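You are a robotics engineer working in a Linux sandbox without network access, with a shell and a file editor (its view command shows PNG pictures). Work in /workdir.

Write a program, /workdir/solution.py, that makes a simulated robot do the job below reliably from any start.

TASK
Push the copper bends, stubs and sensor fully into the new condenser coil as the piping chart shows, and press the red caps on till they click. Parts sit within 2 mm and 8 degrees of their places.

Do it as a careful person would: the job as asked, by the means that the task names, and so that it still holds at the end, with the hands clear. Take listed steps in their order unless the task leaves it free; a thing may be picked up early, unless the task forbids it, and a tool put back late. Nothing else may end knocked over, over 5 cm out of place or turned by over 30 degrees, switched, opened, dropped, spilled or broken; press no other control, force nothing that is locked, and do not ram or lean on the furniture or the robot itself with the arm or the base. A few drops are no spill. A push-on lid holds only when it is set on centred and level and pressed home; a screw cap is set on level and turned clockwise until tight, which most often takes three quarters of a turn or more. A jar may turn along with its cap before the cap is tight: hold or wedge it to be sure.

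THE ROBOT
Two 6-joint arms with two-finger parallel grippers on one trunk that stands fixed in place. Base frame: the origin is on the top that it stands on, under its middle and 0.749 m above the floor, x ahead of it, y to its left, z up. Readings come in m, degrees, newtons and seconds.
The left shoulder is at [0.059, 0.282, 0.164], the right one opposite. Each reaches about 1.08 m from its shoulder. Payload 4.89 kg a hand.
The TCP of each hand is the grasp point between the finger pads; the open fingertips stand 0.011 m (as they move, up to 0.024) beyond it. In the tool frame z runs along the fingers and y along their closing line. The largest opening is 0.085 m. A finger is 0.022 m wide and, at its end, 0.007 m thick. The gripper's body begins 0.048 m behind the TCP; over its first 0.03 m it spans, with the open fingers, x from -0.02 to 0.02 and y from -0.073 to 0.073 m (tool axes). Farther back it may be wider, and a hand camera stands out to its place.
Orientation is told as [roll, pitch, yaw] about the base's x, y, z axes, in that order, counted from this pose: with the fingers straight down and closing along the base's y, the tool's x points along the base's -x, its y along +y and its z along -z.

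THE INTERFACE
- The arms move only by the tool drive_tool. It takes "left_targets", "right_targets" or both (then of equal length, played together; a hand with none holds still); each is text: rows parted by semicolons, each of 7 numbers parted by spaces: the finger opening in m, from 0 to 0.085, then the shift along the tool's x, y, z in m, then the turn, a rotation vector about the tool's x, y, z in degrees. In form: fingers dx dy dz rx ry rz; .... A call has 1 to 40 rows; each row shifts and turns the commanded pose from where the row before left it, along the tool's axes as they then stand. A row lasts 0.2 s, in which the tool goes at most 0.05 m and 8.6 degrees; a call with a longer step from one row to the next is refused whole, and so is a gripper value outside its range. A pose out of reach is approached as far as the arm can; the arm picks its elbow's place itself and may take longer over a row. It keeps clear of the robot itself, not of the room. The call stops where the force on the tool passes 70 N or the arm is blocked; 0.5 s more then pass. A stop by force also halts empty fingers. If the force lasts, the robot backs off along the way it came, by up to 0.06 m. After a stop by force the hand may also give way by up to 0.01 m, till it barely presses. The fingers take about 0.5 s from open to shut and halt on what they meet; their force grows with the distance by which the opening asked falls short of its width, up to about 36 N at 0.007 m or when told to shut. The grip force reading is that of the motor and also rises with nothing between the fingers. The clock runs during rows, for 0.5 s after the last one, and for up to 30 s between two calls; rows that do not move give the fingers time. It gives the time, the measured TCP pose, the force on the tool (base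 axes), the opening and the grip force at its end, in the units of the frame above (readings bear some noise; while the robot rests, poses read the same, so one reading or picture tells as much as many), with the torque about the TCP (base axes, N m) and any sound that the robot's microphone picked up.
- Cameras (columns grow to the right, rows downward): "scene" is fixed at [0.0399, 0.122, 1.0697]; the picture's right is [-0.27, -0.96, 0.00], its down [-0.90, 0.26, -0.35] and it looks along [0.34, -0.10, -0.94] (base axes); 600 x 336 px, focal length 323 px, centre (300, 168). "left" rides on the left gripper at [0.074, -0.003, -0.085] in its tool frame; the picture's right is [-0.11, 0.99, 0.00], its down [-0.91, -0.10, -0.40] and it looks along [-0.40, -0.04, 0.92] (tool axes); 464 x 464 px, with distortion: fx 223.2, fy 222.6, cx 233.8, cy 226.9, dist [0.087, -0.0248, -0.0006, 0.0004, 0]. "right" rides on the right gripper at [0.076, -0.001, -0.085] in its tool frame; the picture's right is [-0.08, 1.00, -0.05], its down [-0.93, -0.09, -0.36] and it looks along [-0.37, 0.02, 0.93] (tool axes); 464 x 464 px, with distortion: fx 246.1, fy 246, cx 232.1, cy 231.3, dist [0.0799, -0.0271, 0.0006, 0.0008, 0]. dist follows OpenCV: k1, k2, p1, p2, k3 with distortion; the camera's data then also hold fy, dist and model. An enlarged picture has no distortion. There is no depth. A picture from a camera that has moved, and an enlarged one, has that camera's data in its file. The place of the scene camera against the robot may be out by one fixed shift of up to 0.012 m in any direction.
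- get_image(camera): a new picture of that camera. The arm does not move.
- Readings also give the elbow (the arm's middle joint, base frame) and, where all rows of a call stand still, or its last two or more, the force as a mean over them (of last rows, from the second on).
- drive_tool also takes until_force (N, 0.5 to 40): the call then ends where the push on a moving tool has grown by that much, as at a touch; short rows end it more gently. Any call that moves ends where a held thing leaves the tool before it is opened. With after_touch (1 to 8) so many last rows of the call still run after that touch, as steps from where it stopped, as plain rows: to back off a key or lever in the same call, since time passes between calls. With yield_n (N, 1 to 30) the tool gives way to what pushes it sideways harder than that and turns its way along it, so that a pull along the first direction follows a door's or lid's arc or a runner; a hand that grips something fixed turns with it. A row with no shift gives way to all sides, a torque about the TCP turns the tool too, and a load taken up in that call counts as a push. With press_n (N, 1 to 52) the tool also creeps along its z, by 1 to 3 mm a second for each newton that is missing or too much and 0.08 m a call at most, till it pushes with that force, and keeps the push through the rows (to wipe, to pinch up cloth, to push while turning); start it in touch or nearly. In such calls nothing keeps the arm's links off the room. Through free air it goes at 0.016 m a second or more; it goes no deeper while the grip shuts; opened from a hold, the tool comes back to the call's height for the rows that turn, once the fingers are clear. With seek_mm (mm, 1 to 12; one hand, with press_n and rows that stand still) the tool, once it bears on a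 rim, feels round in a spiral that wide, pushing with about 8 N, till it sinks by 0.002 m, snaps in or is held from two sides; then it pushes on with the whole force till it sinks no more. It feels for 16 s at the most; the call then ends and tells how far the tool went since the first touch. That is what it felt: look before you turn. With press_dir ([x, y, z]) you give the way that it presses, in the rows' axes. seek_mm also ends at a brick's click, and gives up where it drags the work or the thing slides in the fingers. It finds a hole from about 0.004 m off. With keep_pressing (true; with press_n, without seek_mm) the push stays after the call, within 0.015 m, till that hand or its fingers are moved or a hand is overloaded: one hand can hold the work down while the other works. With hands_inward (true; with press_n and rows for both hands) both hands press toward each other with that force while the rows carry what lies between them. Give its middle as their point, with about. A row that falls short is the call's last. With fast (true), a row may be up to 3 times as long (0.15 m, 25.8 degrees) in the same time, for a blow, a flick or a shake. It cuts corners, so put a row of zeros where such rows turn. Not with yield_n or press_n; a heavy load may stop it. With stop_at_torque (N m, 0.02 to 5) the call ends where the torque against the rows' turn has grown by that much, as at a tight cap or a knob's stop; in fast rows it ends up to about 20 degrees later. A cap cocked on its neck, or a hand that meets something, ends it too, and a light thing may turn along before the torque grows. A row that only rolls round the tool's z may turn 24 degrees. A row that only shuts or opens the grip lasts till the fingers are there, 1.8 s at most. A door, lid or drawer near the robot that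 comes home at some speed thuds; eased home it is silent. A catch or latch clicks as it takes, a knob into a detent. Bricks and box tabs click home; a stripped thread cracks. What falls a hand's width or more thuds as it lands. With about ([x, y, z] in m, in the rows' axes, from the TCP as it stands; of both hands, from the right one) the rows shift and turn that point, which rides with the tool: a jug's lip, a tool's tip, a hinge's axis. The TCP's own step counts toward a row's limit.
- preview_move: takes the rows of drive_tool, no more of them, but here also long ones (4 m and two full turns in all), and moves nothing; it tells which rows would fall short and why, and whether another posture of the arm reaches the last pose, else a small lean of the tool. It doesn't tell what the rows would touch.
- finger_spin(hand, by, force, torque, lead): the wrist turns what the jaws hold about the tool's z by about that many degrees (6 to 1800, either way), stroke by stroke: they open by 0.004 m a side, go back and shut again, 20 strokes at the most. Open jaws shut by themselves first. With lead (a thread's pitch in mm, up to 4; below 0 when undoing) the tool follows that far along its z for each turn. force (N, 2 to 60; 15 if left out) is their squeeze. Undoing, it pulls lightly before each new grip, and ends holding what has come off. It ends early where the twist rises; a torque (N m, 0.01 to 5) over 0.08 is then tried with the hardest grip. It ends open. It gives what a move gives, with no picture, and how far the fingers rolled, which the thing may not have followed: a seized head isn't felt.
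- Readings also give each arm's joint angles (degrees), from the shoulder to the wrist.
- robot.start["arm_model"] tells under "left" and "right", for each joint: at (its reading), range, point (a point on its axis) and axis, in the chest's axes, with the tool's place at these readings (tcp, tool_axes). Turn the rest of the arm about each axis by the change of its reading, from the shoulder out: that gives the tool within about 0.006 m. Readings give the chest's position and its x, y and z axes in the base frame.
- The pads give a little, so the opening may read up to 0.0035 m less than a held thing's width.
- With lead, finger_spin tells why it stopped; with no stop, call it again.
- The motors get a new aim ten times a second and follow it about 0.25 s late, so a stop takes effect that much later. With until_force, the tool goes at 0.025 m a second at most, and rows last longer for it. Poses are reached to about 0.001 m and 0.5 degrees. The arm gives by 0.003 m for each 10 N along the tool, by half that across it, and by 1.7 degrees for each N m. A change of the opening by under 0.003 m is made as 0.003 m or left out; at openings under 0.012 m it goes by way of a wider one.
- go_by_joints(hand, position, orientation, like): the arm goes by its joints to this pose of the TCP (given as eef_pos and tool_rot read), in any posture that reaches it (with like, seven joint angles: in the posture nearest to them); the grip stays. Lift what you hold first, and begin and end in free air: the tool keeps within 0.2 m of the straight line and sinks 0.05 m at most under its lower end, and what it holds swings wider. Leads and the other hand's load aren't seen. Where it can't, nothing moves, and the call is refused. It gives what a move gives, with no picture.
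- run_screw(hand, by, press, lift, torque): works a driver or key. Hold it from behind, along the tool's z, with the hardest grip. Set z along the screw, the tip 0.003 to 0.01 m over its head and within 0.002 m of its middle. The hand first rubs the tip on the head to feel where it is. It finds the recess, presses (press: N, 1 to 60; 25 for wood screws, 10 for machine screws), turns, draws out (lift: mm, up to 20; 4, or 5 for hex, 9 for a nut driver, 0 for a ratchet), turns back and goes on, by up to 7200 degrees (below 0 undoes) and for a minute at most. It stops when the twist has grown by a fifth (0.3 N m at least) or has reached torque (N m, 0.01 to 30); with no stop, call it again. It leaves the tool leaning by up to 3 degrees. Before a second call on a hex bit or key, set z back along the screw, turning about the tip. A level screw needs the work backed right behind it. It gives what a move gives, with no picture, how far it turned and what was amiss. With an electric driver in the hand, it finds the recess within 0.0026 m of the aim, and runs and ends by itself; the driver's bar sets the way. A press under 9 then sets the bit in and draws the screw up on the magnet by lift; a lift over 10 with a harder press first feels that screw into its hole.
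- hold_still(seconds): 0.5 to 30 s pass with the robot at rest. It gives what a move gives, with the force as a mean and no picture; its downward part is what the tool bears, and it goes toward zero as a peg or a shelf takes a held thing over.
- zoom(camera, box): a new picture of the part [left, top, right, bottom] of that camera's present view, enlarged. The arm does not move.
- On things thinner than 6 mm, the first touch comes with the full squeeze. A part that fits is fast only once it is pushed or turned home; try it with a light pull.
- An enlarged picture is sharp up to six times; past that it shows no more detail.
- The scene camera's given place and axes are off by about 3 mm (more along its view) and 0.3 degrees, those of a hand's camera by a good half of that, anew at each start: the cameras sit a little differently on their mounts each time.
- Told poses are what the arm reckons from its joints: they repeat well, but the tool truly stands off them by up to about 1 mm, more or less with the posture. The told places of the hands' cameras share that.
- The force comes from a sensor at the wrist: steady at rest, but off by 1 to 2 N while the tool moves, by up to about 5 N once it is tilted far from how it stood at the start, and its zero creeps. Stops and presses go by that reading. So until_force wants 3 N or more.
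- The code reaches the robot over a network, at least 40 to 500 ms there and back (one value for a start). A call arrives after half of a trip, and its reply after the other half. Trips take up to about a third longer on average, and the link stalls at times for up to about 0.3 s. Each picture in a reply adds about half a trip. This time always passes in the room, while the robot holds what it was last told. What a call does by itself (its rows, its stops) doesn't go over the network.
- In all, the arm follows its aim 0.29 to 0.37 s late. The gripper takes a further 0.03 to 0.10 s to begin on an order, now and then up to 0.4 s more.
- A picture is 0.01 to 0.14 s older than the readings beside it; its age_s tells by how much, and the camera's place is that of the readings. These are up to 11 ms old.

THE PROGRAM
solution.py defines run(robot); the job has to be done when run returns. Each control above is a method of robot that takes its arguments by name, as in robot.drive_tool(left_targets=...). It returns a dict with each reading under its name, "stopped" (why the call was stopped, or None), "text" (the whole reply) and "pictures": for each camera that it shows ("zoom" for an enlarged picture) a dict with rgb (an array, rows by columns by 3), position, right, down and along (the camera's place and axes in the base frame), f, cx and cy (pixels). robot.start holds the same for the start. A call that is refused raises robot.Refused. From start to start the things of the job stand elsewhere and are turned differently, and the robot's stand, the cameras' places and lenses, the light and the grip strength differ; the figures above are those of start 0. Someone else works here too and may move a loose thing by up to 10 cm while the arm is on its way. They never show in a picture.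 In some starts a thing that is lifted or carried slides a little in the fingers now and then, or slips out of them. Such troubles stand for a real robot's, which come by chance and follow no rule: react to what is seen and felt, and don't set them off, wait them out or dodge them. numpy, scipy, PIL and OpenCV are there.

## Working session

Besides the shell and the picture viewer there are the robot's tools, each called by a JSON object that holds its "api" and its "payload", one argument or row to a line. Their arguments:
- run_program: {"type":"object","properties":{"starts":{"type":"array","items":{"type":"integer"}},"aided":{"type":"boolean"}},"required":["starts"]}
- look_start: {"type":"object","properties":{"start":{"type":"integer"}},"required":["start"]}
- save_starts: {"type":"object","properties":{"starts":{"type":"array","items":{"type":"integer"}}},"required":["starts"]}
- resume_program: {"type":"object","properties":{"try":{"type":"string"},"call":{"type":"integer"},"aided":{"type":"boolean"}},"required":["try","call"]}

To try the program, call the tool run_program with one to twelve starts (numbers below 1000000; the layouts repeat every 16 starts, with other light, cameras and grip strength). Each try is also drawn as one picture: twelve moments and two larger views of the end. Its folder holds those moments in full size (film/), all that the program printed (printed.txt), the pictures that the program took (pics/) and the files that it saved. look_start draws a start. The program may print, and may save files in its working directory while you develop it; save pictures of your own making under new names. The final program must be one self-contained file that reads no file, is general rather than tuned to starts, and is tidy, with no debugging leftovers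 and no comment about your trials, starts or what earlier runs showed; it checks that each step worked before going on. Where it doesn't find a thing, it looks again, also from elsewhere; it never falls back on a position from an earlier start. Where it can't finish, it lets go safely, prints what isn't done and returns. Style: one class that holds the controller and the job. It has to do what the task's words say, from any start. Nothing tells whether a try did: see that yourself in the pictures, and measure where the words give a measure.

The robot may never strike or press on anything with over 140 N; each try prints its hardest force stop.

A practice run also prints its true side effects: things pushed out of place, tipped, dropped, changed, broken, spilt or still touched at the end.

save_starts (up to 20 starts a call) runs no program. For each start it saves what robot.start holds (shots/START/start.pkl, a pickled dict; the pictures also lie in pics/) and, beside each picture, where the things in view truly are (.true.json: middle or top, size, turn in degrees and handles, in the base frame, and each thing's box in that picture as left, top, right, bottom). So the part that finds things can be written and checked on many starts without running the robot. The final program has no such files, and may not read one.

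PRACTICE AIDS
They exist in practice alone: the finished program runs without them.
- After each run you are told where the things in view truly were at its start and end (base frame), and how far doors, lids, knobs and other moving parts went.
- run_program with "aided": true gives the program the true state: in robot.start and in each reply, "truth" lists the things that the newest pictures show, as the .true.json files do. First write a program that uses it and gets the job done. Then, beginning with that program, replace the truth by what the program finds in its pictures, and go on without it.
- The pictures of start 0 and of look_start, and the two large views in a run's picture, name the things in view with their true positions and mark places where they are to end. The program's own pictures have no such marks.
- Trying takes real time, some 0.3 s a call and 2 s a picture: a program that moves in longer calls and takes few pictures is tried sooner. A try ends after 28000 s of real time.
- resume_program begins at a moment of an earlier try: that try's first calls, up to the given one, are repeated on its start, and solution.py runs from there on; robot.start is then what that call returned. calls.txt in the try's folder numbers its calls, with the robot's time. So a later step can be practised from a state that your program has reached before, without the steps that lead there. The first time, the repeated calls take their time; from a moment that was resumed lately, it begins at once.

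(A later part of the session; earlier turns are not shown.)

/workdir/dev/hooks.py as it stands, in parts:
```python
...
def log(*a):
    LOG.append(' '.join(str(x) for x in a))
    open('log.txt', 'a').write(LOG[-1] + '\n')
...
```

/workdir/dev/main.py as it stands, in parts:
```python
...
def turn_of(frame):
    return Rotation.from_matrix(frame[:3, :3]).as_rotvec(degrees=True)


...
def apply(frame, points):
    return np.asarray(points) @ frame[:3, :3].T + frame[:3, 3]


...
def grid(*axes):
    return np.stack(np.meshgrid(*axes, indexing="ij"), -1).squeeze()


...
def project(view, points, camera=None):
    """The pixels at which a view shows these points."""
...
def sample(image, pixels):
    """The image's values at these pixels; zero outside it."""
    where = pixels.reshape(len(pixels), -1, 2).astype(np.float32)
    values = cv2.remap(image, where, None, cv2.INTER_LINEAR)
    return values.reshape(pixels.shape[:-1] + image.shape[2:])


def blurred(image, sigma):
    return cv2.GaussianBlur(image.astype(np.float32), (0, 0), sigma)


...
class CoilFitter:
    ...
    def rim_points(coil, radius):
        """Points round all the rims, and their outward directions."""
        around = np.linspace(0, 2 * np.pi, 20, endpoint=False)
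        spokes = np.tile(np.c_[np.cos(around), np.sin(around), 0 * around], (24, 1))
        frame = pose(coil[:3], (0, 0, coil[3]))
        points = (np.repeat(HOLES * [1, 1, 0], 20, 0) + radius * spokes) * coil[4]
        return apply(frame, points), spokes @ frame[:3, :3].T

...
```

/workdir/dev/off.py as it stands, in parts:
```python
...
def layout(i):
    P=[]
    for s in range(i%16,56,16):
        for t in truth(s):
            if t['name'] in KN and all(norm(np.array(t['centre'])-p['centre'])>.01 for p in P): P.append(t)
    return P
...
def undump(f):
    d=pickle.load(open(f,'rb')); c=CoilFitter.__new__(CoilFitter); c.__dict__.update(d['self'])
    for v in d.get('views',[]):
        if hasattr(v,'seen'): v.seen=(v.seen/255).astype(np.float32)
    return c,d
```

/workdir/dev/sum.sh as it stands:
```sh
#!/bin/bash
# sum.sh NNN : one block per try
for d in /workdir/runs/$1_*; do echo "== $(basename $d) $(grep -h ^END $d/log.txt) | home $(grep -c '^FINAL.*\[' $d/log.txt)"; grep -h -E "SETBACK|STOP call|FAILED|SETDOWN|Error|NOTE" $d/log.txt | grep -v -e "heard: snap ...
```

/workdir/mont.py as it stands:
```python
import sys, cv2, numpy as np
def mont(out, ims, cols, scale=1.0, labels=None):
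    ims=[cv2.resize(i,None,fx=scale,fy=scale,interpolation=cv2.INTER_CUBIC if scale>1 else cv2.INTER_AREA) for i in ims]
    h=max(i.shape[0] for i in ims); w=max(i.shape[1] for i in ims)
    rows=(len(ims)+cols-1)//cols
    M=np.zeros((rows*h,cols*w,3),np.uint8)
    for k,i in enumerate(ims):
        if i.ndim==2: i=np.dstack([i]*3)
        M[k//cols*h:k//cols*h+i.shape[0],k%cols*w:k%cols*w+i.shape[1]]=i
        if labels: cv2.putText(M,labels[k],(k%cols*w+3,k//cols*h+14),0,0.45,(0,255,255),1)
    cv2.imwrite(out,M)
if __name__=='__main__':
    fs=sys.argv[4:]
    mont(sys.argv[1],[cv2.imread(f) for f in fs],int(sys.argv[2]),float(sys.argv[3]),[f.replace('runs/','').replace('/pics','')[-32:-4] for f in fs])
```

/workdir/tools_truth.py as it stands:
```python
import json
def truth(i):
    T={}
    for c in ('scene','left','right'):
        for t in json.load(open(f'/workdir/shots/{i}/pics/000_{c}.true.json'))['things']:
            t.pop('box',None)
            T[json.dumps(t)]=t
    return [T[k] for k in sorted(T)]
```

```bash
cd /workdir && dev/sum.sh 014 190 16
```

```text
== 014_start13 END 17 calls 563 pics 117 t 1137.0 real 948 cpu 39 | home 17
   STOP call 262 stopped in row 4 (right hand): the force on the tool passed its limit at 70 N (the readings are from after the stop); the commanded pose is now the measured one
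SETBACK the short bend is not seen well in the fingers call 281 t 564.0 ['handle', 'handle', 'measure_held']
  SETDOWN [533.9 166.7  -8. ] upright call 281
== 014_start14 END 15 calls 738 pics 182 t 1353.7 real 1179 cpu 49 | home 14
SETBACK the short bend is not seen well in the fingers call 90 t 161.8 ['handle', 'handle', 'measure_held']
  SETDOWN [ 360.9 -274.7   -3.9] upright call 90
   STOP call 314 stopped in row 12 (right hand): the arm was blocked (upper arm on something outside); the commanded pose is now the measured one
   NOTE call 314 t 585.5 ['the right upper arm leant on something, up to 60 N', 'hardest press of base, trunk or arm so far: 55 N']
SETBACK the right hand was held up call 314 t 585.5 ['handle', 'handle', 'examine', 'travel', 'go']
   NOTE call 315 t 588.3 ['the right upper arm leant on something, up to 50 N', 'hardest press of base, trunk or arm so far: 55 N']
   NOTE call 316 t 591.4 ['the right upper arm leant on something, up to 45 N', 'hardest press of base, trunk or arm so far: 55 N']
   NOTE call 318 t 593.8 ['the right upper arm leant on something, up to 44 N', 'hardest press of base, trunk or arm so far: 55 N']
   NOTE call 320 t 596.4 ['the right upper arm leant on something, up to 47 N', 'hardest press of base, trunk or arm so far: 55 N']
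   NOTE call 321 t 599.8 ['the right upper arm leant on something, up to 45 N', 'hardest press of base, trunk or arm so far: 55 N']
   NOTE call 323 t 603.4 ['the right upper arm leant on something, up to 42 N', 'hardest press of base, trunk or arm so far: 55 N']
   NOTE call 324 t 604.9 ['the right upper arm leant on something, up to 42 N', 'hardest press of base, trunk or arm so far: 55 N']
   NOTE call 325 t 606.7 ['the right upper arm leant on something, up to 42 N', 'hardest press of base, trunk or arm so far: 55 N']
   NOTE call 326 t 608.5 ['the right upper arm leant on something, up to 58 N', 'hardest press of base, trunk or arm so far: 57 N']
   STOP call 327 stopped in row 5 (right hand): the arm was blocked (upper arm on something outside); the commanded pose is now the measured one
   NOTE call 327 t 610.1 ['the right upper arm leant on something, up to 80 N', 'hardest press of base, trunk or arm so far: 78 N']
== 014_start16 END 13 calls 618 pics 185 t 994.4 real 837 cpu 57 | home 13
   STOP call 98 stopped in row 3 (left hand): the force on the tool passed its limit at 70 N (the readings are from after the stop); the commanded pose is now the measured one
SETBACK no sensor is there on a closer look call 432 t 709.6 ['handle', 'handle', 'examine']
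== 014_start17 END 17 calls 807 pics 189 t 1749.7 real 1513 cpu 142 | home 17
SETBACK the short bend is not seen well in the fingers call 118 t 238.0 ['handle', 'handle', 'measure_held']
  SETDOWN [510.1 362.1  -0. ] upright call 118
   STOP call 240 stopped in row 11 (right hand): the held thing left the tool; the commanded pose is now the measured one
   NOTE call 240 t 492.4 ['heard: thud']
SETBACK the short bend has slipped call 240 t 492.4 ['handle', 'handle', 'measure_held', 'travel', 'go', 'follow', '<genexpr>', 'drive', 'check_grip']
  SETDOWN [ 236.9 -203.    -0. ] upright call 280
  SETDOWN [ 236.9 -220.5    5.8] lying call 327
  SETDOWN [ 236.9 -220.5    5.8] lying call 346
  SETDOWN [ 236.9 -220.5    5.8] lying call 365
  SETDOWN [ 239.  -202.6    2.7] lying call 384
  SETDOWN [ 236.9 -220.5    5.8] lying call 403
  SETDOWN [ 238.7 -203.     3.3] lying call 422
  SETDOWN [213.2  93.6   5.8] lying call 441
  SETDOWN [ 236.9 -203.    -0. ] upright call 463
   NOTE call 491 t 1092.8 ['the right tool went since the first touch: [0.0008, -0.0004, -0.0085]']
SETBACK the left hand has no room there call 581 t 1258.5 ['handle', 'handle', 'examine', 'vantage', 'easiest']
== 014_start18 END 17 calls 747 pics 184 t 1480.8 real 1264 cpu 106 | home 17
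   NOTE call 144 t 262.2 ['the left tool went since the first touch: [-0.0031, 0.0012, -0.0092]']
   STOP call 151 stopped in row 9 (left hand): the force on the tool passed its limit at 70 N (the readings are from after the stop); the commanded pose is now the measured one
   STOP call 220 stopped in row 5 (right hand): the held thing left the tool; the commanded pose is now the measured one
   NOTE call 220 t 405.2 ['heard: thud']
SETBACK the short bend has slipped call 220 t 405.2 ['handle', 'handle', 'measure_held', 'travel', 'go', 'follow', '<genexpr>', 'drive', 'check_grip']
  SETDOWN [ 594.7 -403.5    2. ] lying call 313
  SETDOWN [ 594.7 -403.5    2. ] lying call 332
  SETDOWN [ 594.7 -403.5    2. ] lying call 351
   STOP call 352 stopped in row 9 (right hand): the held thing left the tool; the commanded pose is now the measured one
SETBACK the short bend has slipped call 352 t 683.9 ['handle', 'handle', 'put_aside', 'set_down', 'set_down', 'travel', 'go', 'follow', '<genexpr>', 'drive', 'check_grip']
  SETDOWN [203.7  80.3   1.1] lying call 393
  SETDOWN [209.6  98.2   2. ] lying call 415
  SETDOWN [559.4 297.7  -3.9] upright call 436
SETBACK no sensor is there on a closer look call 635 t 1263.0 ['handle', 'handle', 'examine']
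== 014_start20 END 16 calls 960 pics 284 t 1789.0 real 1572 cpu 180 | home 16
  SETDOWN [155.6  96.5  -6.9] upright call 140
   NOTE call 245 t 433.6 ['the right tool went since the first touch: [0.0013, -0.0009, -0.009]']
  SETDOWN [174.9 116.4  -1.1] lying call 270
   STOP call 272 stopped in row 1 (left hand): the held thing left the tool; the commanded pose is now the measured one
SETBACK the short bend has slipped call 272 t 493.7 ['handle', 'handle', 'put_aside', 'set_down', 'set_down', 'go', 'follow', '<genexpr>', 'drive', 'check_grip']
SETBACK the fingers missed the short bend call 336 t 609.8 ['handle', 'handle', 'pick', 'pick']
  SETDOWN [153.3 116.3  -1.1] lying call 377
  SETDOWN [408.  -22.6  -1.1] lying call 396
  SETDOWN [ 452.6 -430.2   -6.9] upright call 415
   STOP call 461 stopped in row 5 (right hand): the held thing left the tool; the commanded pose is now the measured one
SETBACK the tall bend has slipped call 461 t 877.4 ['handle', 'handle', 'measure_held', 'travel', 'go', 'follow', '<genexpr>', 'drive', 'check_grip']
SETBACK the tall bend cannot be gripped where it is call 518 t 975.0 ['handle', 'handle', 'plan_grip']
SETBACK the tall bend cannot be gripped where it is call 524 t 993.7 ['handle', 'handle', 'plan_grip']
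SETBACK the tall bend cannot be gripped where it is call 529 t 1008.8 ['handle', 'handle', 'plan_grip']
   STOP call 698 stopped in row 9 (right hand): the held thing left the tool; the commanded pose is now the measured one
   NOTE call 698 t 1303.4 ['heard: thud, thud']
== 014_start21  | home 0
   STOP call 205 stopped in row 3 (right hand): the force on the tool passed its limit at 70 N (the readings are from after the stop); the commanded pose is now the measured one
  SETDOWN [ 510.8 -491.3    6. ] lying call 272
   STOP call 287 stopped in row 5 (right hand): the held thing left the tool; the commanded pose is now the measured one
SETBACK the short bend has slipped call 287 t 599.4 ['handle', 'handle', 'pick', 'pick', 'go', 'follow', '<genexpr>', 'drive', 'check_grip']
  SETDOWN [ 510.8 -491.3    6. ] lying call 328
   STOP call 329 stopped in row 4 (right hand): the held thing left the tool; the commanded pose is now the measured one
   NOTE call 329 t 692.9 ['heard: thud']
SETBACK the short bend has slipped call 329 t 692.9 ['handle', 'handle', 'put_aside', 'set_down', 'set_down', 'travel', 'go', 'follow', '<genexpr>', 'drive', 'check_grip']
  SETDOWN [ 523.8 -496.7    6. ] lying call 370
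  SETDOWN [ 510.8 -509.6   -0. ] upright call 389
   STOP call 409 stopped in row 4 (right hand): the held thing left the tool; the commanded pose is now the measured one
   NOTE call 409 t 877.5 ['heard: thud']
SETBACK the short bend has slipped call 409 t 877.5 ['handle', 'handle', 'insert', 'insert', 'travel', 'go', 'follow', '<genexpr>', 'drive', 'check_grip']
  SETDOWN [ 510.8 -491.3    6. ] lying call 449
  SETDOWN [ 510.8 -509.6   -0. ] upright call 468
   STOP call 486 stopped in row 7 (right hand): the held thing left the tool; the commanded pose is now the measured one
== 014_start22 END 17 calls 590 pics 139 t 1049.8 real 868 cpu 45 | home 17
   STOP call 99 stopped in row 1 (left hand): the force on the tool passed its limit at 70 N (the readings are from after the stop); the commanded pose is now the measured one
SETBACK no sensor is there on a closer look call 478 t 845.8 ['handle', 'handle', 'examine']
== 014_start23 END 17 calls 821 pics 196 t 1844.8 real 1557 cpu 145 | home 17
  SETDOWN [578.5 186.6   1.2] lying call 277
  SETDOWN [ 453.6 -182.9    3.2] lying call 300
SETBACK the left hand was held up call 306 t 661.9 ['handle', 'handle', 'examine', 'travel', 'park', 'go']
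  SETDOWN [ 514.  -487.4    3.2] lying call 322
  SETDOWN [578.5 172.3   0.3] lying call 341
  SETDOWN [566.3 172.5   7.1] lying call 365
SETBACK the right hand was held up call 372 t 868.4 ['handle', 'handle', 'examine', 'travel', 'park', 'go']
  SETDOWN [590.4 159.8   3.2] lying call 388
  SETDOWN [578.  172.3  -2.6] upright call 407
   STOP call 453 stopped in row 7 (left hand): the held thing left the tool; the commanded pose is now the measured one
   NOTE call 453 t 1071.3 ['heard: thud']
SETBACK the tall bend has slipped call 453 t 1071.3 ['handle', 'handle', 'insert', 'insert', 'travel', 'go', 'follow', '<genexpr>', 'drive', 'check_grip']
  SETDOWN [ 514.  -505.    -2.6] upright call 522
   STOP call 542 stopped in row 9 (right hand): the held thing left the tool; the commanded pose is now the measured one
   NOTE call 542 t 1256.3 ['heard: thud, thud']
SETBACK the tall bend has slipped call 542 t 1256.3 ['handle', 'handle', 'insert', 'insert', 'travel', 'go', 'follow', '<genexpr>', 'drive', 'check_grip']
== 014_start26 END 15 calls 1035 pics 285 t 1893.9 real 1666 cpu 114 | home 15
  SETDOWN [ 525.6 -441.5   -4.9] upright call 199
   STOP call 241 stopped in row 5 (right hand): the held thing left the tool; the commanded pose is now the measured one
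   NOTE call 241 t 439.4 ['heard: thud']
SETBACK the short bend has slipped call 241 t 439.4 ['handle', 'handle', 'measure_held', 'travel', 'go', 'follow', '<genexpr>', 'drive', 'check_grip']
  INSERT FAILED
  INSERT FAILED
  INSERT FAILED
  SETDOWN [ 525.6 -441.5   -4.9] upright call 301
  INSERT FAILED
  SETDOWN [ 538.5 -428.7    1.1] lying call 354
  SETDOWN [ 525.6 -441.5   -4.9] upright call 373
  INSERT FAILED
  INSERT FAILED
  SETDOWN [ 525.6 -423.4    1.1] lying call 434
  SETDOWN [ 516.4 -561.2   -4.9] upright call 453
  INSERT FAILED
== 014_start27 END 17 calls 667 pics 158 t 1221.9 real 1051 cpu 69 | home 17
   STOP call 330 stopped in row 5 (right hand): the held thing left the tool; the commanded pose is now the measured one
SETBACK the tall bend has slipped call 330 t 603.1 ['handle', 'handle', 'measure_held', 'travel', 'park', 'go', 'follow', '<genexpr>', 'drive', 'check_grip']
  SETDOWN [ 490.5 -701.6   -7.4] upright call 371
  SETDOWN [ 471.7 -720.4   -1.3] lying call 390
  SETDOWN [ 490.5 -701.6   -7.4] upright call 409
   STOP call 425 stopped in row 4 (right hand): the held thing left the tool; the commanded pose is now the measured one
SETBACK the tall bend has slipped call 425 t 790.2 ['handle', 'handle', 'measure_held', 'travel', 'go', 'follow', '<genexpr>', 'drive', 'check_grip']
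   STOP call 472 stopped in row 3 (right hand): the held thing left the tool; the commanded pose is now the measured one
SETBACK the right hand was held up call 472 t 866.5 ['handle', 'handle', 'press_home', 'press_home', 'travel', 'go']
== 014_start31 END 17 calls 703 pics 191 t 1227.8 real 1025 cpu 57 | home 17
   NOTE call 256 t 446.0 ["left hand out of reach, approached as far as the arm can: row 6 (row 6: the arm would meet the robot's body; short by 0.021 m and 0.0 degrees)"]
   NOTE call 412 t 701.0 ["left hand out of reach, approached as far as the arm can: row 6 (row 6: the arm would meet the robot's body; short by 0.006 m and 0.0 degrees)"]
SETBACK no cap is there on a closer look call 610 t 1063.9 ['handle', 'handle', 'examine']
SETBACK the fingers missed the cap call 646 t 1124.7 ['handle', 'handle', 'pick', 'pick']
```

```bash
cd /workdir && for s in 13 16 18 22; do grep -B4 -A3 "limit at 70" runs/014_start$s/log.txt | cut -c1-170; echo; done; grep -n -A16 "^survey" runs/014_start16/log.txt | cut -c1-130 | head -60
```

```text
  picked 12.5 t 487.0
  held 21 q 0.87 foot moved [ 0.1 -0.6 -0.1] [0.9 0.4 0.3] short at [442.6 -97.  202.6] tilt 1.2 ERR [-0.4  0.  -0.4] truetilt 1 dyaw -0.4
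  insert front 6-back 5 tooltilt 1 room 14.1 call 252
  feel [-0.1  0.1  0.5] [-0.2, -0.6, 1.0]
   STOP call 262 stopped in row 4 (right hand): the force on the tool passed its limit at 70 N (the readings are from after the stop); the commanded pose is now the measu
  press short right from [-0.1  0.1 -0.5] to [-1.2 -1.4 -0.5] [-0.4, -0.3, 3.0] 
HANDLE short [248.1 112.2  -2. ] call 263 t 514.7 cpu 17
  fit 22 2 q 0.91 short at [247.8 111.7  -1.9] tilt 89.9 ERR [0.8 0.7 0.1] truetilt 90 dyaw 1.1

  picked 12.3 t 128.0
  held 9 q 0.87 foot moved [-1.3  0.7  0.1] [-0.6  0.   0.3] short at [441.3  23.  200.9] tilt 0.3 ERR [ 0.3  0.  -0.1] truetilt 0 dyaw -0.1
  insert front 1-back 1 tooltilt 0 room 14.9 call 88
  feel [0.7 0.2 0.2] [0.6, -0.7, 1.0]
   STOP call 98 stopped in row 3 (left hand): the force on the tool passed its limit at 70 N (the readings are from after the stop); the commanded pose is now the measure
  press short left from [-0.1  0.3 -0.4] to [-1.5  1.6 -0.1] [0.9, -0.8, 2.9] 
HANDLE short [478.8 373.2   9.8] call 99 t 156.8 cpu 10
  fit 10 2 q 0.95 short at [479.9 373.8   9.8] tilt 0.5 ERR [-0.1 -0.2 -0.2] truetilt 0 dyaw 0.5

  feel [ 0.2 -0.3  6.5] [-1.8, 0.9, 2.1]
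   STOP call 144 stopped in row 3 (left hand): it sank and bears again, or is held from two sides; the commanded pose is now the measured one
   NOTE call 144 t 262.2 ['the left tool went since the first touch: [-0.0031, 0.0012, -0.0092]']
  feel [-2.6  0.9 -2.9] [-5.1, 2.8, 15.4]
   STOP call 151 stopped in row 9 (left hand): the force on the tool passed its limit at 70 N (the readings are from after the stop); the commanded pose is now the measur
  press short left from [-0.2  0.3 -0.1] to [-1.6  1.4 -0.1] [0.2, 0.2, 1.6] 
HANDLE short [275.9  24.5  14.1] call 152 t 277.7 cpu 12
  fit 14 2 q 0.85 short at [276.3  24.8  13.7] tilt 0.9 ERR [ 0.3 -0.2 -1.3] truetilt 0 dyaw 0.6

  picked 12.0 t 130.1
  held 9 q 0.85 foot moved [-0.4 -0.  -0.7] [ 0.3  0.  -0.1] short at [445.2 -15.3 203. ] tilt 0.0 ERR [-0.8 -0.3 -1. ] truetilt 0 dyaw 0.2
  insert front 1-back 1 tooltilt 0 room 13.6 call 88
  feel [-0.3  0.4  0.9] [-0.1, 0.1, 1.6]
   STOP call 99 stopped in row 1 (left hand): the force on the tool passed its limit at 70 N (the readings are from after the stop); the commanded pose is now the measure
  press short left from [ 0.5  0.2 -0.4] to [-1.9  1.7 -0.5] [0.0, -0.3, 2.7] 
HANDLE short [233.  185.   10.5] call 100 t 161.0 cpu 11
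  fit 10 2 q 0.96 short at [232.5 183.8  10.3] tilt 0.5 ERR [-0.5 -0.2 -0.7] truetilt 0 dyaw 0.4

9:survey 7 call 73 cpu 6.1
10-    S 0.87 short at [412.5 409.8   9.8] tilt 0.0 ERR [-0.5 -0.2 -0.2] truetilt 0 dyaw 0.0
11-    S 0.87 short at [208.8 330.9   9.8] tilt 0.0
12-    S 0.84 cap at [238.7 -90.3   4.1] tilt 0.0 ERR [-0.3 -0.3  4.1] truetilt 0
13-    S 0.83 short at [478.8 373.2   9.8] tilt 0.0 ERR [-1.2 -0.8 -0.2] truetilt 0 dyaw 1.0
14-    S 0.83 cap at [ 445.7 -280.1    4.1] tilt 0.0 ERR [-0.3 -1.1  4.1] truetilt 0
15-    S 0.79 short at [540.4 282.7   9.8] tilt 0.0 ERR [-0.6 -0.3 -0.2] truetilt 0 dyaw 8.0
16-    S 0.75 tall at [372.9 301.5  25.9] tilt 0.0 ERR [-1.1 -0.5 -0.1] truetilt 0 dyaw 3.0
17-    S 0.75 collared at [443.3 156.7  16.6] tilt 0.0 ERR [-0.7 -1.3 -0.4] truetilt 0
18-    S 0.67 tall at [ 354.4 -319.1   21.9] tilt 0.0 ERR [ 1.4 -0.1 -4.1] truetilt 0 dyaw 2.0
19-    S 0.67 necked at [240.7  64.2  17.6] tilt 0.0
20-    S 0.63 short at [ 439.1 -159.8    9.8] tilt 0.0 ERR [ 0.1  0.2 -0.2] truetilt 0 dyaw -3.0
21-    S 0.61 necked at [ 196.4 -428.2   -2.4] tilt 90.0
22-    S 0.56 cap at [239.5 440.9   0.6] tilt 90.0
23-    S 0.55 necked at [ 483.  -333.8    5.6] tilt 90.0
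24-    S 0.51 sensor at [285.9 594.3  -2.7] tilt 90.0
25-    S 0.50 necked at [ 438.  -429.8    5.6] tilt 90.0
--
72:survey 18 call 230 cpu 4.6
73-    S 0.83 cap at [238.7 -90.3   4.1] tilt 0.0 ERR [-0.3 -0.3  4.1] truetilt 0
74-    S 0.82 cap at [ 445.7 -280.1    4.1] tilt 0.0 ERR [-0.3 -1.1  4.1] truetilt 0
75-    S 0.80 tall at [374.4 301.5  25.9] tilt 0.0 ERR [ 0.4 -0.5 -0.1] truetilt 0 dyaw 3.0
76-    S 0.68 necked at [444.8 158.2  21.6] tilt 0.0
77-    S 0.66 tall at [ 352.9 -319.1   25.9] tilt 0.0 ERR [-0.1 -0.1 -0.1] truetilt 0 dyaw 2.0
78-    S 0.64 necked at [240.7  62.7  13.6] tilt 0.0 ERR [ 0.7 -1.3 -0.4] truetilt 0
79-    S 0.62 necked at [ 198.1 -429.7   -2.4] tilt 90.0
80-    S 0.56 cap at [239.5 442.4   0.6] tilt 90.0
81-    S 0.50 necked at [ 483.  -333.8    5.6] tilt 90.0
82-    S 0.50 necked at [ 436.5 -428.3    5.6] tilt 90.0
83-    S 0.50 sensor at [285.9 594.4  -2.7] tilt 90.0
84-    S 0.44 necked at [ 343.4 -429.8   21.6] tilt 0.0
85-    S 0.41 necked at [ 365.5 -396.1   13.6] tilt 0.0 ERR [ 0.5 -0.1 -0.4] truetilt 0
86-    S 0.40 sensor at [380.2  61.2  12.3] tilt 0.0 ERR [1.2 0.2 0.3] truetilt 0
87-    S 0.36 cap at [286.  517.7   0.6] tilt 90.0
88:survey 19 call 254 cpu 4.5
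89-    S 0.85 cap at [ 445.7 -280.1    4.1] tilt 0.0 ERR [-0.3 -1.1  4.1] truetilt 0
90-    S 0.83 cap at [238.7 -90.3   4.1] tilt 0.0 ERR [-0.3 -0.3  4.1] truetilt 0
91-    S 0.76 collared at [443.3 156.7  16.6] tilt 0.0 ERR [-0.7 -1.3 -0.4] truetilt 0
92-    S 0.70 necked at [240.7  64.2  17.6] tilt 0.0
93-    S 0.68 tall at [374.4 301.5  25.9] tilt 0.0 ERR [ 0.4 -0.5 -0.1] truetilt 0 dyaw 3.0
94-    S 0.62 necked at [ 196.4 -428.2    1.6] tilt 90.0
95-    S 0.60 tall at [ 352.9 -319.1   25.9] tilt 0.0 ERR [-0.1 -0.1 -0.1] truetilt 0 dyaw 2.0
96-    S 0.55 necked at [ 483.1 -335.3    5.6] tilt 90.0
97-    S 0.54 necked at [ 436.5 -428.3    5.6] tilt 90.0
98-    S 0.51 cap at [241.  445.4   0.6] tilt 90.0
99-    S 0.51 sensor at [285.9 595.7  -2.7] tilt 90.0
100-    S 0.50 necked at [ 365.5 -396.1   13.6] tilt 0.0 ERR [ 0.5 -0.1 -0.4] truetilt 0
101-    S 0.42 necked at [ 341.9 -429.9   21.6] tilt 0.0
102-    S 0.41 sensor at [380.2  59.8  16.3] tilt 0.0
103-    S 0.36 cap at [286.1 520.5   0.1] tilt 0.0
104:survey 20 call 278 cpu 4.4
105-    S 0.83 cap at [ 445.7 -280.1    4.1] tilt 0.0 ERR [-0.3 -1.1  4.1] truetilt 0
106-    S 0.82 cap at [238.7 -90.3   0.1] tilt 0.0 ERR [-0.3 -0.3  0.1] truetilt 0
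107-    S 0.74 tall at [372.9 301.5  25.9] tilt 0.0 ERR [-1.1 -0.5 -0.1] truetilt 0 dyaw 3.0
108-    S 0.74 collared at [443.3 156.7  16.6] tilt 0.0 ERR [-0.7 -1.3 -0.4] truetilt 0
109-    S 0.67 necked at [240.7  62.7  13.6] tilt 0.0
110-    S 0.66 tall at [ 352.9 -319.1   21.9] tilt 0.0 ERR [-0.1 -0.1 -4.1] truetilt 0 dyaw 2.0
111-    S 0.61 necked at [ 196.4 -429.7   -2.4] tilt 90.0
112-    S 0.56 cap at [239.5 440.9   0.6] tilt 90.0
113-    S 0.55 necked at [ 483.  -335.3    5.6] tilt 90.0
```

```bash
cd /workdir && cat dev/show2.py dev/show.py dev/off.py dev/t3.py dev/t4.py dev/t5.py
```

```text
"""show2.py run:start:x:y (coil frame mm) : survey crops"""
from off import *
ims=[]
for a in sys.argv[1:]:
    run,s,x,y=a.split(':')[:4]; k=int((a.split(':')+[0])[4]); c,d=undump(sorted(glob.glob(f'../runs/{int(run):03d}_start{s}/*_survey.pkl'))[k])
    p=apply(c.work,(float(x)/1000,float(y)/1000,.02))
    V=sorted(d['views'],key=lambda v:norm(v.camera[:3,3]-p)-sample(v.seen,project(v,p[None]))[0])[:3]
    for v in V:
        c.mark_parts(v,v.camera[:3,3]*[1,1,0]+[.075,0,0]); q=project(v,p); k=3.; A=np.array([[k,0,100-k*q[0]],[0,k,100-k*q[1]]])
        m=(np.dstack([v.masks['blue'],v.masks['warm'],v.masks['red']])*200+(1-v.seen[...,None])*55).astype(np.uint8)
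        ims+=[cv2.warpAffine(i,A,(200,200)) for i in (v.rgb[...,::-1].copy(),m)]
mont('../pics/a.png',ims,6)
"""show.py pkl... : views with the fitted outline and masks"""
from off import *
CROP=float(os.environ.get('CROP',.065))
def remask(c,d):
    r=d['result']; p=apply(r.pose,c.shape(r.kind).middle)
    for v in d['views']: (c.mark_colours if c.held else c.mark_parts)(v,p)
def panels(c,d,r=None,masks=True,size=300):
    r=r or d['result']; out=[]
    for v in d['views']:
        im=v.rgb[...,::-1].copy()
        pts=project(v,apply(r.pose,c.outline(r.kind,r.pose,v)[0]))
        for q in pts[::2]: cv2.circle(im,tuple(int(x) for x in q),1,(0,255,0),-1)
        out.append(im)
        if masks:
            m=np.dstack([v.masks['blue'],v.masks['warm'],v.masks['red']])*200+(1-v.seen[...,None])*55
            out.append(m.astype(np.uint8))
        ctr=pts.mean(0); k=size/(CROP*pixels_per_metre(v,r.pose[:3,3])); A=np.array([[k,0,size/2-k*ctr[0]],[0,k,size/2-k*ctr[1]]])
        out[-1]=cv2.warpAffine(out[-1],A,(size,size)); out[-2]=cv2.warpAffine(v.rgb[...,::-1].copy(),A,(size,size))
        for q in pts[::2]@A[:,:2].T+A[:,2]:
            for j in (-1,-2): cv2.circle(out[j],tuple(int(x+.5) for x in q),0,(255,255,255),-1)
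    return out
if __name__=='__main__':
    ims=[];lab=[]
    for a in sys.argv[1:]:
        run,s,k=a.split(':'); f=glob.glob(f'/workdir/runs/{int(run):03d}_start{s}/{int(k):03d}_*.pkl')[0]
        c,d=undump(f); remask(c,d); 
        if os.environ.get('REFIT') and '_fit' in f: d['result']=c.fit_resting(COLOUR.get(d['result'].kind,'copper'),c.middle(d['result']),d['views'])
        P=panels(c,d)[:4]; ims+=P; lab+=[a+' %s %.2f'%(d['result'].kind,d['result'].quality)]*len(P)
    mont('/workdir/pics/a.png',ims,4,labels=lab)
import sys, os; os.environ['OMP_NUM_THREADS']='1'; os.environ['OPENBLAS_NUM_THREADS']='1'
sys.path[:0]=['/workdir/dev','/workdir']
import pickle, glob, time, json
import main as M
from main import *
from mont import mont
from tools_truth import truth
np.set_printoptions(precision=4, suppress=True, linewidth=220)
def mm(v): return np.round(np.asarray(v) * 1000, 1)
KN={"short return bend":"short","tall crossover bend":"tall","necked liquid stub":"necked","collared gas stub":"collared","blue coil sensor":"sensor","red dust cap":"cap"}
def layout(i):
    P=[]
    for s in range(i%16,56,16):
        for t in truth(s):
            if t['name'] in KN and all(norm(np.array(t['centre'])-p['centre'])>.01 for p in P): P.append(t)
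    return P
def fresh(s):
    return CoilFitter(SimpleNamespace(start=pickle.load(open(f'/workdir/shots/{s}/start.pkl','rb'))))
def undump(f):
    d=pickle.load(open(f,'rb')); c=CoilFitter.__new__(CoilFitter); c.__dict__.update(d['self'])
    for v in d.get('views',[]):
        if hasattr(v,'seen'): v.seen=(v.seen/255).astype(np.float32)
    return c,d
"""regression: coil spotting and close fits"""
from off import *
from show import remask
from multiprocessing import Pool
def true(d,c,kind,p):
    L=[t for t in d['truth'] if t['name'] in KN]
    t=min(L,key=lambda t:norm(t['centre']-p),default=None)
    return t if t and norm(t['centre']-p)<.025 else None
def one(f):
    c,d=undump(f); remask(c,d); r0=d['result']
    pt=np.mean([apply(fr,c.shape(k).middle) for k,fr in d['guesses']],0)
    r=c.fit_resting(COLOUR.get(r0.kind,'copper'),pt,d['views'])
    p=c.middle(r); t=true(d,c,r.kind,p)
    return f[8:-8],r.kind,round(float(r.quality),2),mm(p),round(float(np.degrees(np.arccos(np.clip(r.pose[2,2],-1,1))))),t
if __name__=='__main__':
    fs=sorted(sum((glob.glob(f'../runs/{a}/*_fit.pkl') for a in sys.argv[1:]),[])); Q={}; done=set()
    for f,k,q,p,tilt,t in Pool(2).imap(one,fs):
        key=(f[:-4],k,tuple(np.round(p[:2]/20)))
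        if t is None: Q.setdefault('none '+k,[]).append(q)
        else: Q.setdefault(k,[]).append(q)
        if key in done: continue
        if t is None:
            if q>.55: print(f,k,q,p,tilt,'NO TRUTH'); done.add(key)
        elif KN[t['name']]!=k or norm(p-mm(t['centre']))>2.3 or abs(min(tilt,180-tilt)-min(t['tilt'],180-t['tilt']))>4 or q<.7: print(f,k,q,p-mm(t['centre']),tilt,t['tilt'],KN[t['name']]); done.add(key)
    for k in sorted(Q): print(k,len(Q[k]),np.percentile(Q[k],[0,10,50,90,100]))
"""regression: first surveys"""
from off import *
from multiprocessing import Pool
def one(f):
    s=int(f.split('start')[1].split('/')[0]); c,d=undump(f)
    for v in d['views']: c.mark_parts(v,v.camera[:3,3]*[1,1,0]+[.075,0,0])
    P=c.find_parts(d['views']); L=layout(s); o=[]; lo=1
    for p in P:
        t=min(L,key=lambda t:norm(t['centre']-c.middle(p))); e=c.middle(p)-t['centre']; w=apply(inv(c.work),c.middle(p))
        if norm(e)<.02:
            lo=min(lo,p.quality)
            if norm(e)>.007 or KN[t['name']]!=p.kind or (p.pose[2,2]<.5)!=(t['tilt']>45): o.append(f"{KN[t['name']]}->{p.kind}{'(lying)'*int(p.pose[2,2]<.5)} {p.quality:.2f} e{norm(e)*1000:.0f}")
        elif w[1]<.42: o.append(f"+{p.kind} {p.quality:.2f} {np.round(w[:2]*1000)}")
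    o+=[f"MISS {KN[t['name']]} {np.round(apply(inv(c.work),t['centre'])[:2]*1000)}" for t in L if min(norm(t['centre']-c.middle(p)) for p in P)>.02]
    return f'{s}: n{len(P)}/{len(L)} lo {lo:.2f} '+'; '.join(o)
if __name__=='__main__':
    fs=[sorted(glob.glob(d+'/*_survey.pkl'))[:1] for a in sys.argv[1:] for d in sorted(glob.glob('../runs/'+a))]
    for r in Pool(2).imap(one,sum(fs,[])): print(r)
from off import *
for d_ in sorted(glob.glob('../runs/012_*'))+['../runs/010_start0']:
    J=[json.load(open(f)) for f in glob.glob(d_+'/pics/*zoom.json')]; R={}
    for f in sorted(glob.glob(d_+'/*_held.pkl')):
        c,d=undump(f); r=d['result']; h=c.worker; w=OTHER[h]
        if r.quality<.8 or len(d['guesses'])!=13 or len(R.get(h,[]))>11: continue
        cam=c.tool(w)@c.mount[w]@c.trim[w]
        raw=inv(c.tool(h))@c.coil[h]@inv(c.coil[w])@cam; v=d['views'][1]
        p=c.middle(r); q=apply(raw@inv(v.camera),p)
        T=[t for t in d['truth'] if KN.get(t['name'])==r.kind and t['centre'][2]>.17]
        if not T: continue
        tl=c.tool(h); R.setdefault(h,[]).append(np.r_[(apply(tl,p)-T[0]['centre'])[[0,2]],(apply(tl,q)-T[0]['centre'])[[0,2]],(apply(tl@c.held.pose,c.shape(r.kind).middle)-T[0]['centre'])[[0,2]]])
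    for h in R: print(d_[8:],h,len(R[h]),'reg x z, raw x z, prior x z',mm(np.median(R[h],0)),'sd',mm(np.std(R[h],0))[:4])
```

```bash
cd /workdir/dev && python3 show2.py 14:16:-105:-420 14:16:175:-315 14:16:135:-412 14:16:50:-400 2>&1 | tail -3
```

```text
(no output)
```

View /workdir/pics/a.png

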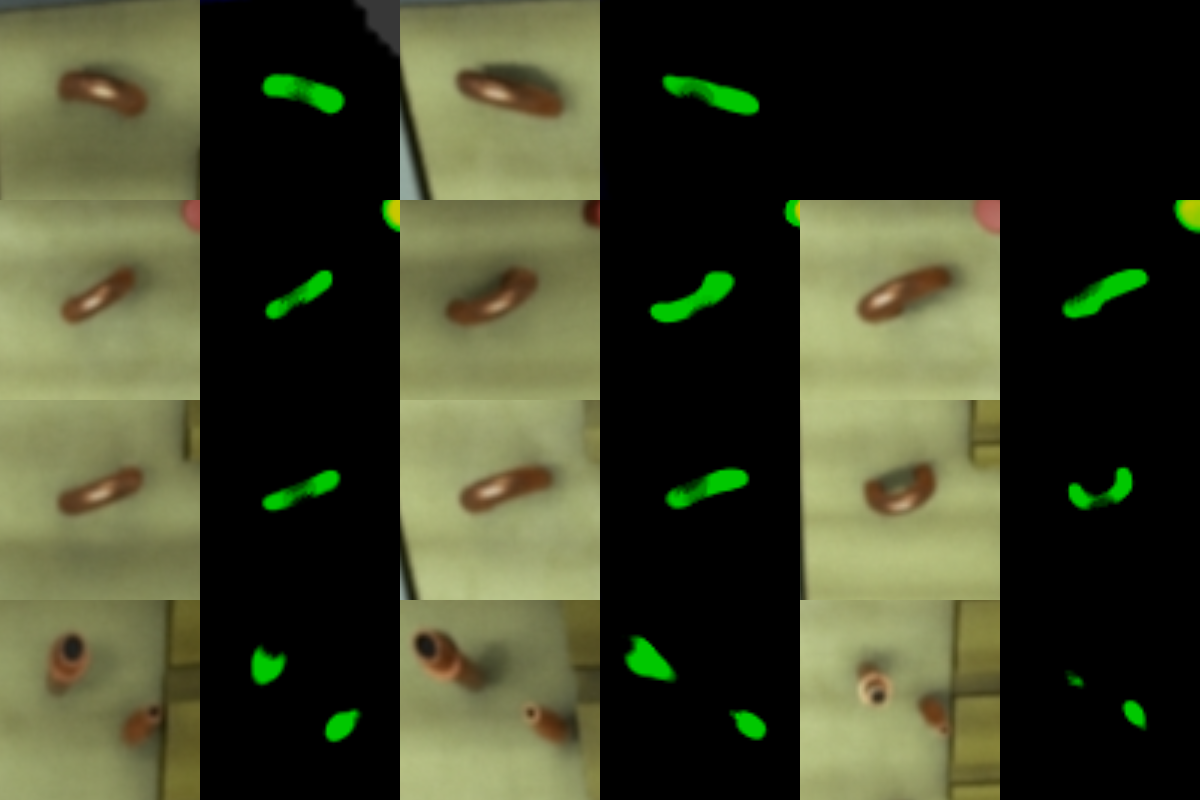

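```bash
cd /workdir/dev && cat > c2.py <<'E'
from off import *
def lc(rgb): l=np.log(np.asarray(rgb,float)+8); return np.stack([l[...,0]-l[...,1],l[...,1]-l[...,2],l.mean(-1)],-1)
for dd in sorted(glob.glob('../runs/01[24]_*')):
    f=sorted(glob.glob(dd+'/*_survey.pkl'))
    if not f: continue
    c,d=undump(f[0]); s=int(dd.split('start')[1]); L=layout(s); o=[]
    for sg in (1,-1):
        V=[v for v in d['views'] if sg*(apply(inv(c.work),v.camera[:3,3])[1])>0]
        W=[];G=[];C=[];R=[];B=[];K=[]
        for v in V:
            im=blurred(v.rgb,.7)
            def at(P,seen=True):
                q=project(v,P); ok=((q>3)&(q<460)).all(-1)&((sample(v.seen,q)>.9) if seen else True); return lc(sample(im,q)[ok])
            W.append(at(apply(c.work,grid(np.arange(.07,.2,.01),np.arange(-.22,.22,.01),0).reshape(-1,3))))
            G.append(at(apply(c.work,grid((-.028,.028),np.linspace(-.18,.18,30),.081).reshape(-1,3)*c.scale),False))
            K.append(at(apply(c.work,grid(np.arange(-.07,.1,.01),(-.35,-.26,.26,.35),.016).reshape(-1,3)*c.scale)))
            R.append(at(np.array([t['centre']+[0,0,.008] for t in L if 'cap' in t['name']])))
            C.append(at(c.rim_points([*apply(c.work,(0,0,.095*c.scale)),turn_of(c.work)[2],c.scale],.0073)[0],False))
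        m=[np.median(np.vstack(X),0) if len(np.vstack(X)) else np.zeros(3)*np.nan for X in (G,W,K,C,R)]
        o.append('grey %5.2f %5.2f %.1f'%tuple(m[0])+''.join(' %s %5.2f %5.2f'%(n,*(x-m[0])[:2]) for n,x in zip(('wood','rack','cu','red'),m[1:])))
    print('%2d'%s,o[0]); print('  ',o[1])
E
python3 c2.py
```

```text
Traceback (most recent call last):
  File "/workdir/dev/c2.py", line 17, in <module>
    R.append(at(np.array([t['centre']+[0,0,.008] for t in L if 'cap' in t['name']])))
             ~~^^^^^^^^^^^^^^^^^^^^^^^^^^^^^^^^^^^^^^^^^^^^^^^^^^^^^^^^^^^^^^^^^^^^^
  File "/workdir/dev/c2.py", line 13, in at
    q=project(v,P); ok=((q>3)&(q<460)).all(-1)&((sample(v.seen,q)>.9) if seen else True); return lc(sample(im,q)[ok])
  File "/workdir/dev/main.py", line 348, in project
    local = (points - camera[:3, 3]) @ camera[:3, :3]
             ~~~~~~~^~~~~~~~~~~~~~~
ValueError: operands could not be broadcast together with shapes (2,6) (3,) 
```

```bash
cd /workdir/dev && sed -i "s/t\['centre'\]+\[0,0,.008\]/np.add(t['centre'],[0,0,.008])/" c2.py && python3 c2.py
```

```text
 1 grey -0.06  0.03 5.4 wood  0.16  0.33 rack  0.13  0.45 cu  0.13  0.08 red  0.73  0.22
   grey -0.01  0.05 4.7 wood  0.16  0.27 rack  0.12  0.34 cu  0.27  0.11 red  1.05  0.16
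12 grey -0.02  0.01 5.4 wood  0.09  0.50 rack  0.08  0.37 cu  0.09  0.09 red  0.66  0.15
   grey  0.01  0.01 4.7 wood  0.15  0.60 rack  0.13  0.32 cu  0.30  0.18 red  1.23  0.11
 2 grey -0.13  0.01 5.1 wood  0.23  0.37 rack  0.17  0.42 cu  0.28  0.15 red  1.15  0.09
   grey -0.06  0.07 4.6 wood  0.19  0.34 rack  0.13  0.33 cu  0.28  0.16 red  0.99  0.09
 4 grey -0.00  0.04 5.6 wood  0.09  0.55 rack  0.24  0.36 cu  0.12  0.20 red  0.66  0.21
   grey  0.01  0.15 4.5 wood  0.16  0.55 rack  0.26  0.34 cu  0.25  0.14 red  0.99  0.20
 5 grey  0.03 -0.01 5.4 wood  0.10  0.31 rack  0.24  0.40 cu  0.14  0.11 red  0.74  0.13
   grey -0.03  0.09 4.5 wood  0.10  0.32 rack  0.22  0.31 cu  0.26  0.15 red  0.99  0.22
 6 grey  0.05 -0.02 5.5 wood  0.25  0.19 rack  0.31  0.31 cu  0.13  0.09 red  0.85  0.11
   grey -0.01  0.04 4.7 wood  0.24  0.18 rack  0.26  0.23 cu  0.26  0.10 red  1.20  0.31
 7 grey -0.04 -0.02 5.5 wood  0.23  0.15 rack  0.12  0.43 cu  0.09  0.05 red  0.87  0.06
   grey -0.03  0.04 4.9 wood  0.30  0.21 rack  0.15  0.48 cu  0.29  0.15 red  1.45  0.33
 8 grey  0.04  0.11 5.4 wood  0.15  0.22 rack  0.21  0.63 cu  0.18  0.12 red  1.03  0.26
   grey  0.01  0.01 4.9 wood  0.16  0.22 rack  0.20  0.56 cu  0.29  0.16 red  1.25  0.40
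13 grey -0.04  0.08 5.5 wood  0.15  0.28 rack  0.24  0.38 cu  0.17  0.11 red  0.78  0.04
   grey -0.03  0.06 4.9 wood  0.15  0.26 rack  0.19  0.24 cu  0.27  0.15 red  1.01  0.10
14 grey -0.03 -0.01 5.5 wood  0.10  0.33 rack  0.19  0.54 cu  0.16  0.09 red  0.71 -0.07
   grey  0.01 -0.01 5.1 wood  0.12  0.35 rack  0.18  0.34 cu  0.18  0.07 red  1.21 -0.14
16 grey  0.05 -0.02 5.4 wood  0.10  0.29 rack  0.19  0.60 cu  0.16  0.13 red  0.75 -0.04
   grey -0.11  0.11 4.8 wood  0.08  0.34 rack  0.15  0.54 cu  0.29  0.21 red  0.89  0.04
17 grey -0.01 -0.01 5.4 wood  0.17  0.26 rack  0.23  0.30 cu  0.21  0.12 red  0.83 -0.12
   grey -0.09  0.02 4.8 wood  0.16  0.27 rack  0.21  0.23 cu  0.35  0.14 red  1.35 -0.18
18 grey  0.03  0.13 5.4 wood  0.18  0.17 rack  0.23  0.25 cu  0.20  0.12 red  1.19  0.08
   grey  0.06  0.05 4.9 wood  0.19  0.17 rack  0.20  0.19 cu  0.32  0.16 red  0.92  0.03
20 grey -0.06  0.07 5.4 wood  0.15  0.22 rack  0.21  0.53 cu  0.18  0.09 red  0.78 -0.14
   grey -0.03  0.06 4.8 wood  0.17  0.26 rack  0.21  0.54 cu  0.33  0.14 red  1.17 -0.20
21 grey -0.02  0.07 5.4 wood  0.16  0.29 rack  0.23  0.48 cu  0.19  0.14 red  0.84  0.12
   grey -0.05  0.07 4.7 wood  0.15  0.31 rack  0.20  0.42 cu  0.27  0.21 red  0.98  0.35
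22 grey -0.00  0.00 5.6 wood  0.09  0.28 rack  0.16  0.23 cu  0.08  0.06 red  0.77 -0.08
   grey -0.07  0.05 4.9 wood  0.14  0.34 rack  0.18  0.19 cu  0.29  0.15 red  1.25  0.03
23 grey -0.03  0.09 5.4 wood  0.20  0.35 rack  0.23  0.66 cu  0.17  0.10 red  0.96  0.03
   grey -0.01  0.05 4.7 wood  0.21  0.36 rack  0.22  0.62 cu  0.25  0.10 red  1.27  0.06
26 grey  0.03  0.02 5.5 wood  0.28  0.21 rack  0.30  0.27 cu  0.18  0.13 red  0.77  0.11
   grey  0.07  0.08 5.1 wood  0.28  0.19 rack  0.24  0.15 cu  0.17  0.07 red  1.15  0.14
27 grey -0.03  0.05 5.5 wood  0.16  0.28 rack  0.23  0.18 cu  0.15  0.11 red  0.77  0.03
   grey -0.06  0.07 4.8 wood  0.20  0.36 rack  0.24  0.16 cu  0.29  0.18 red  1.23  0.19
31 grey -0.12 -0.00 5.5 wood  0.10  0.30 rack  0.27  0.24 cu  0.11  0.06 red  0.63 -0.06
   grey -0.07  0.09 4.9 wood  0.15  0.38 rack  0.27  0.22 cu  0.29  0.19 red  1.13  0.12
```

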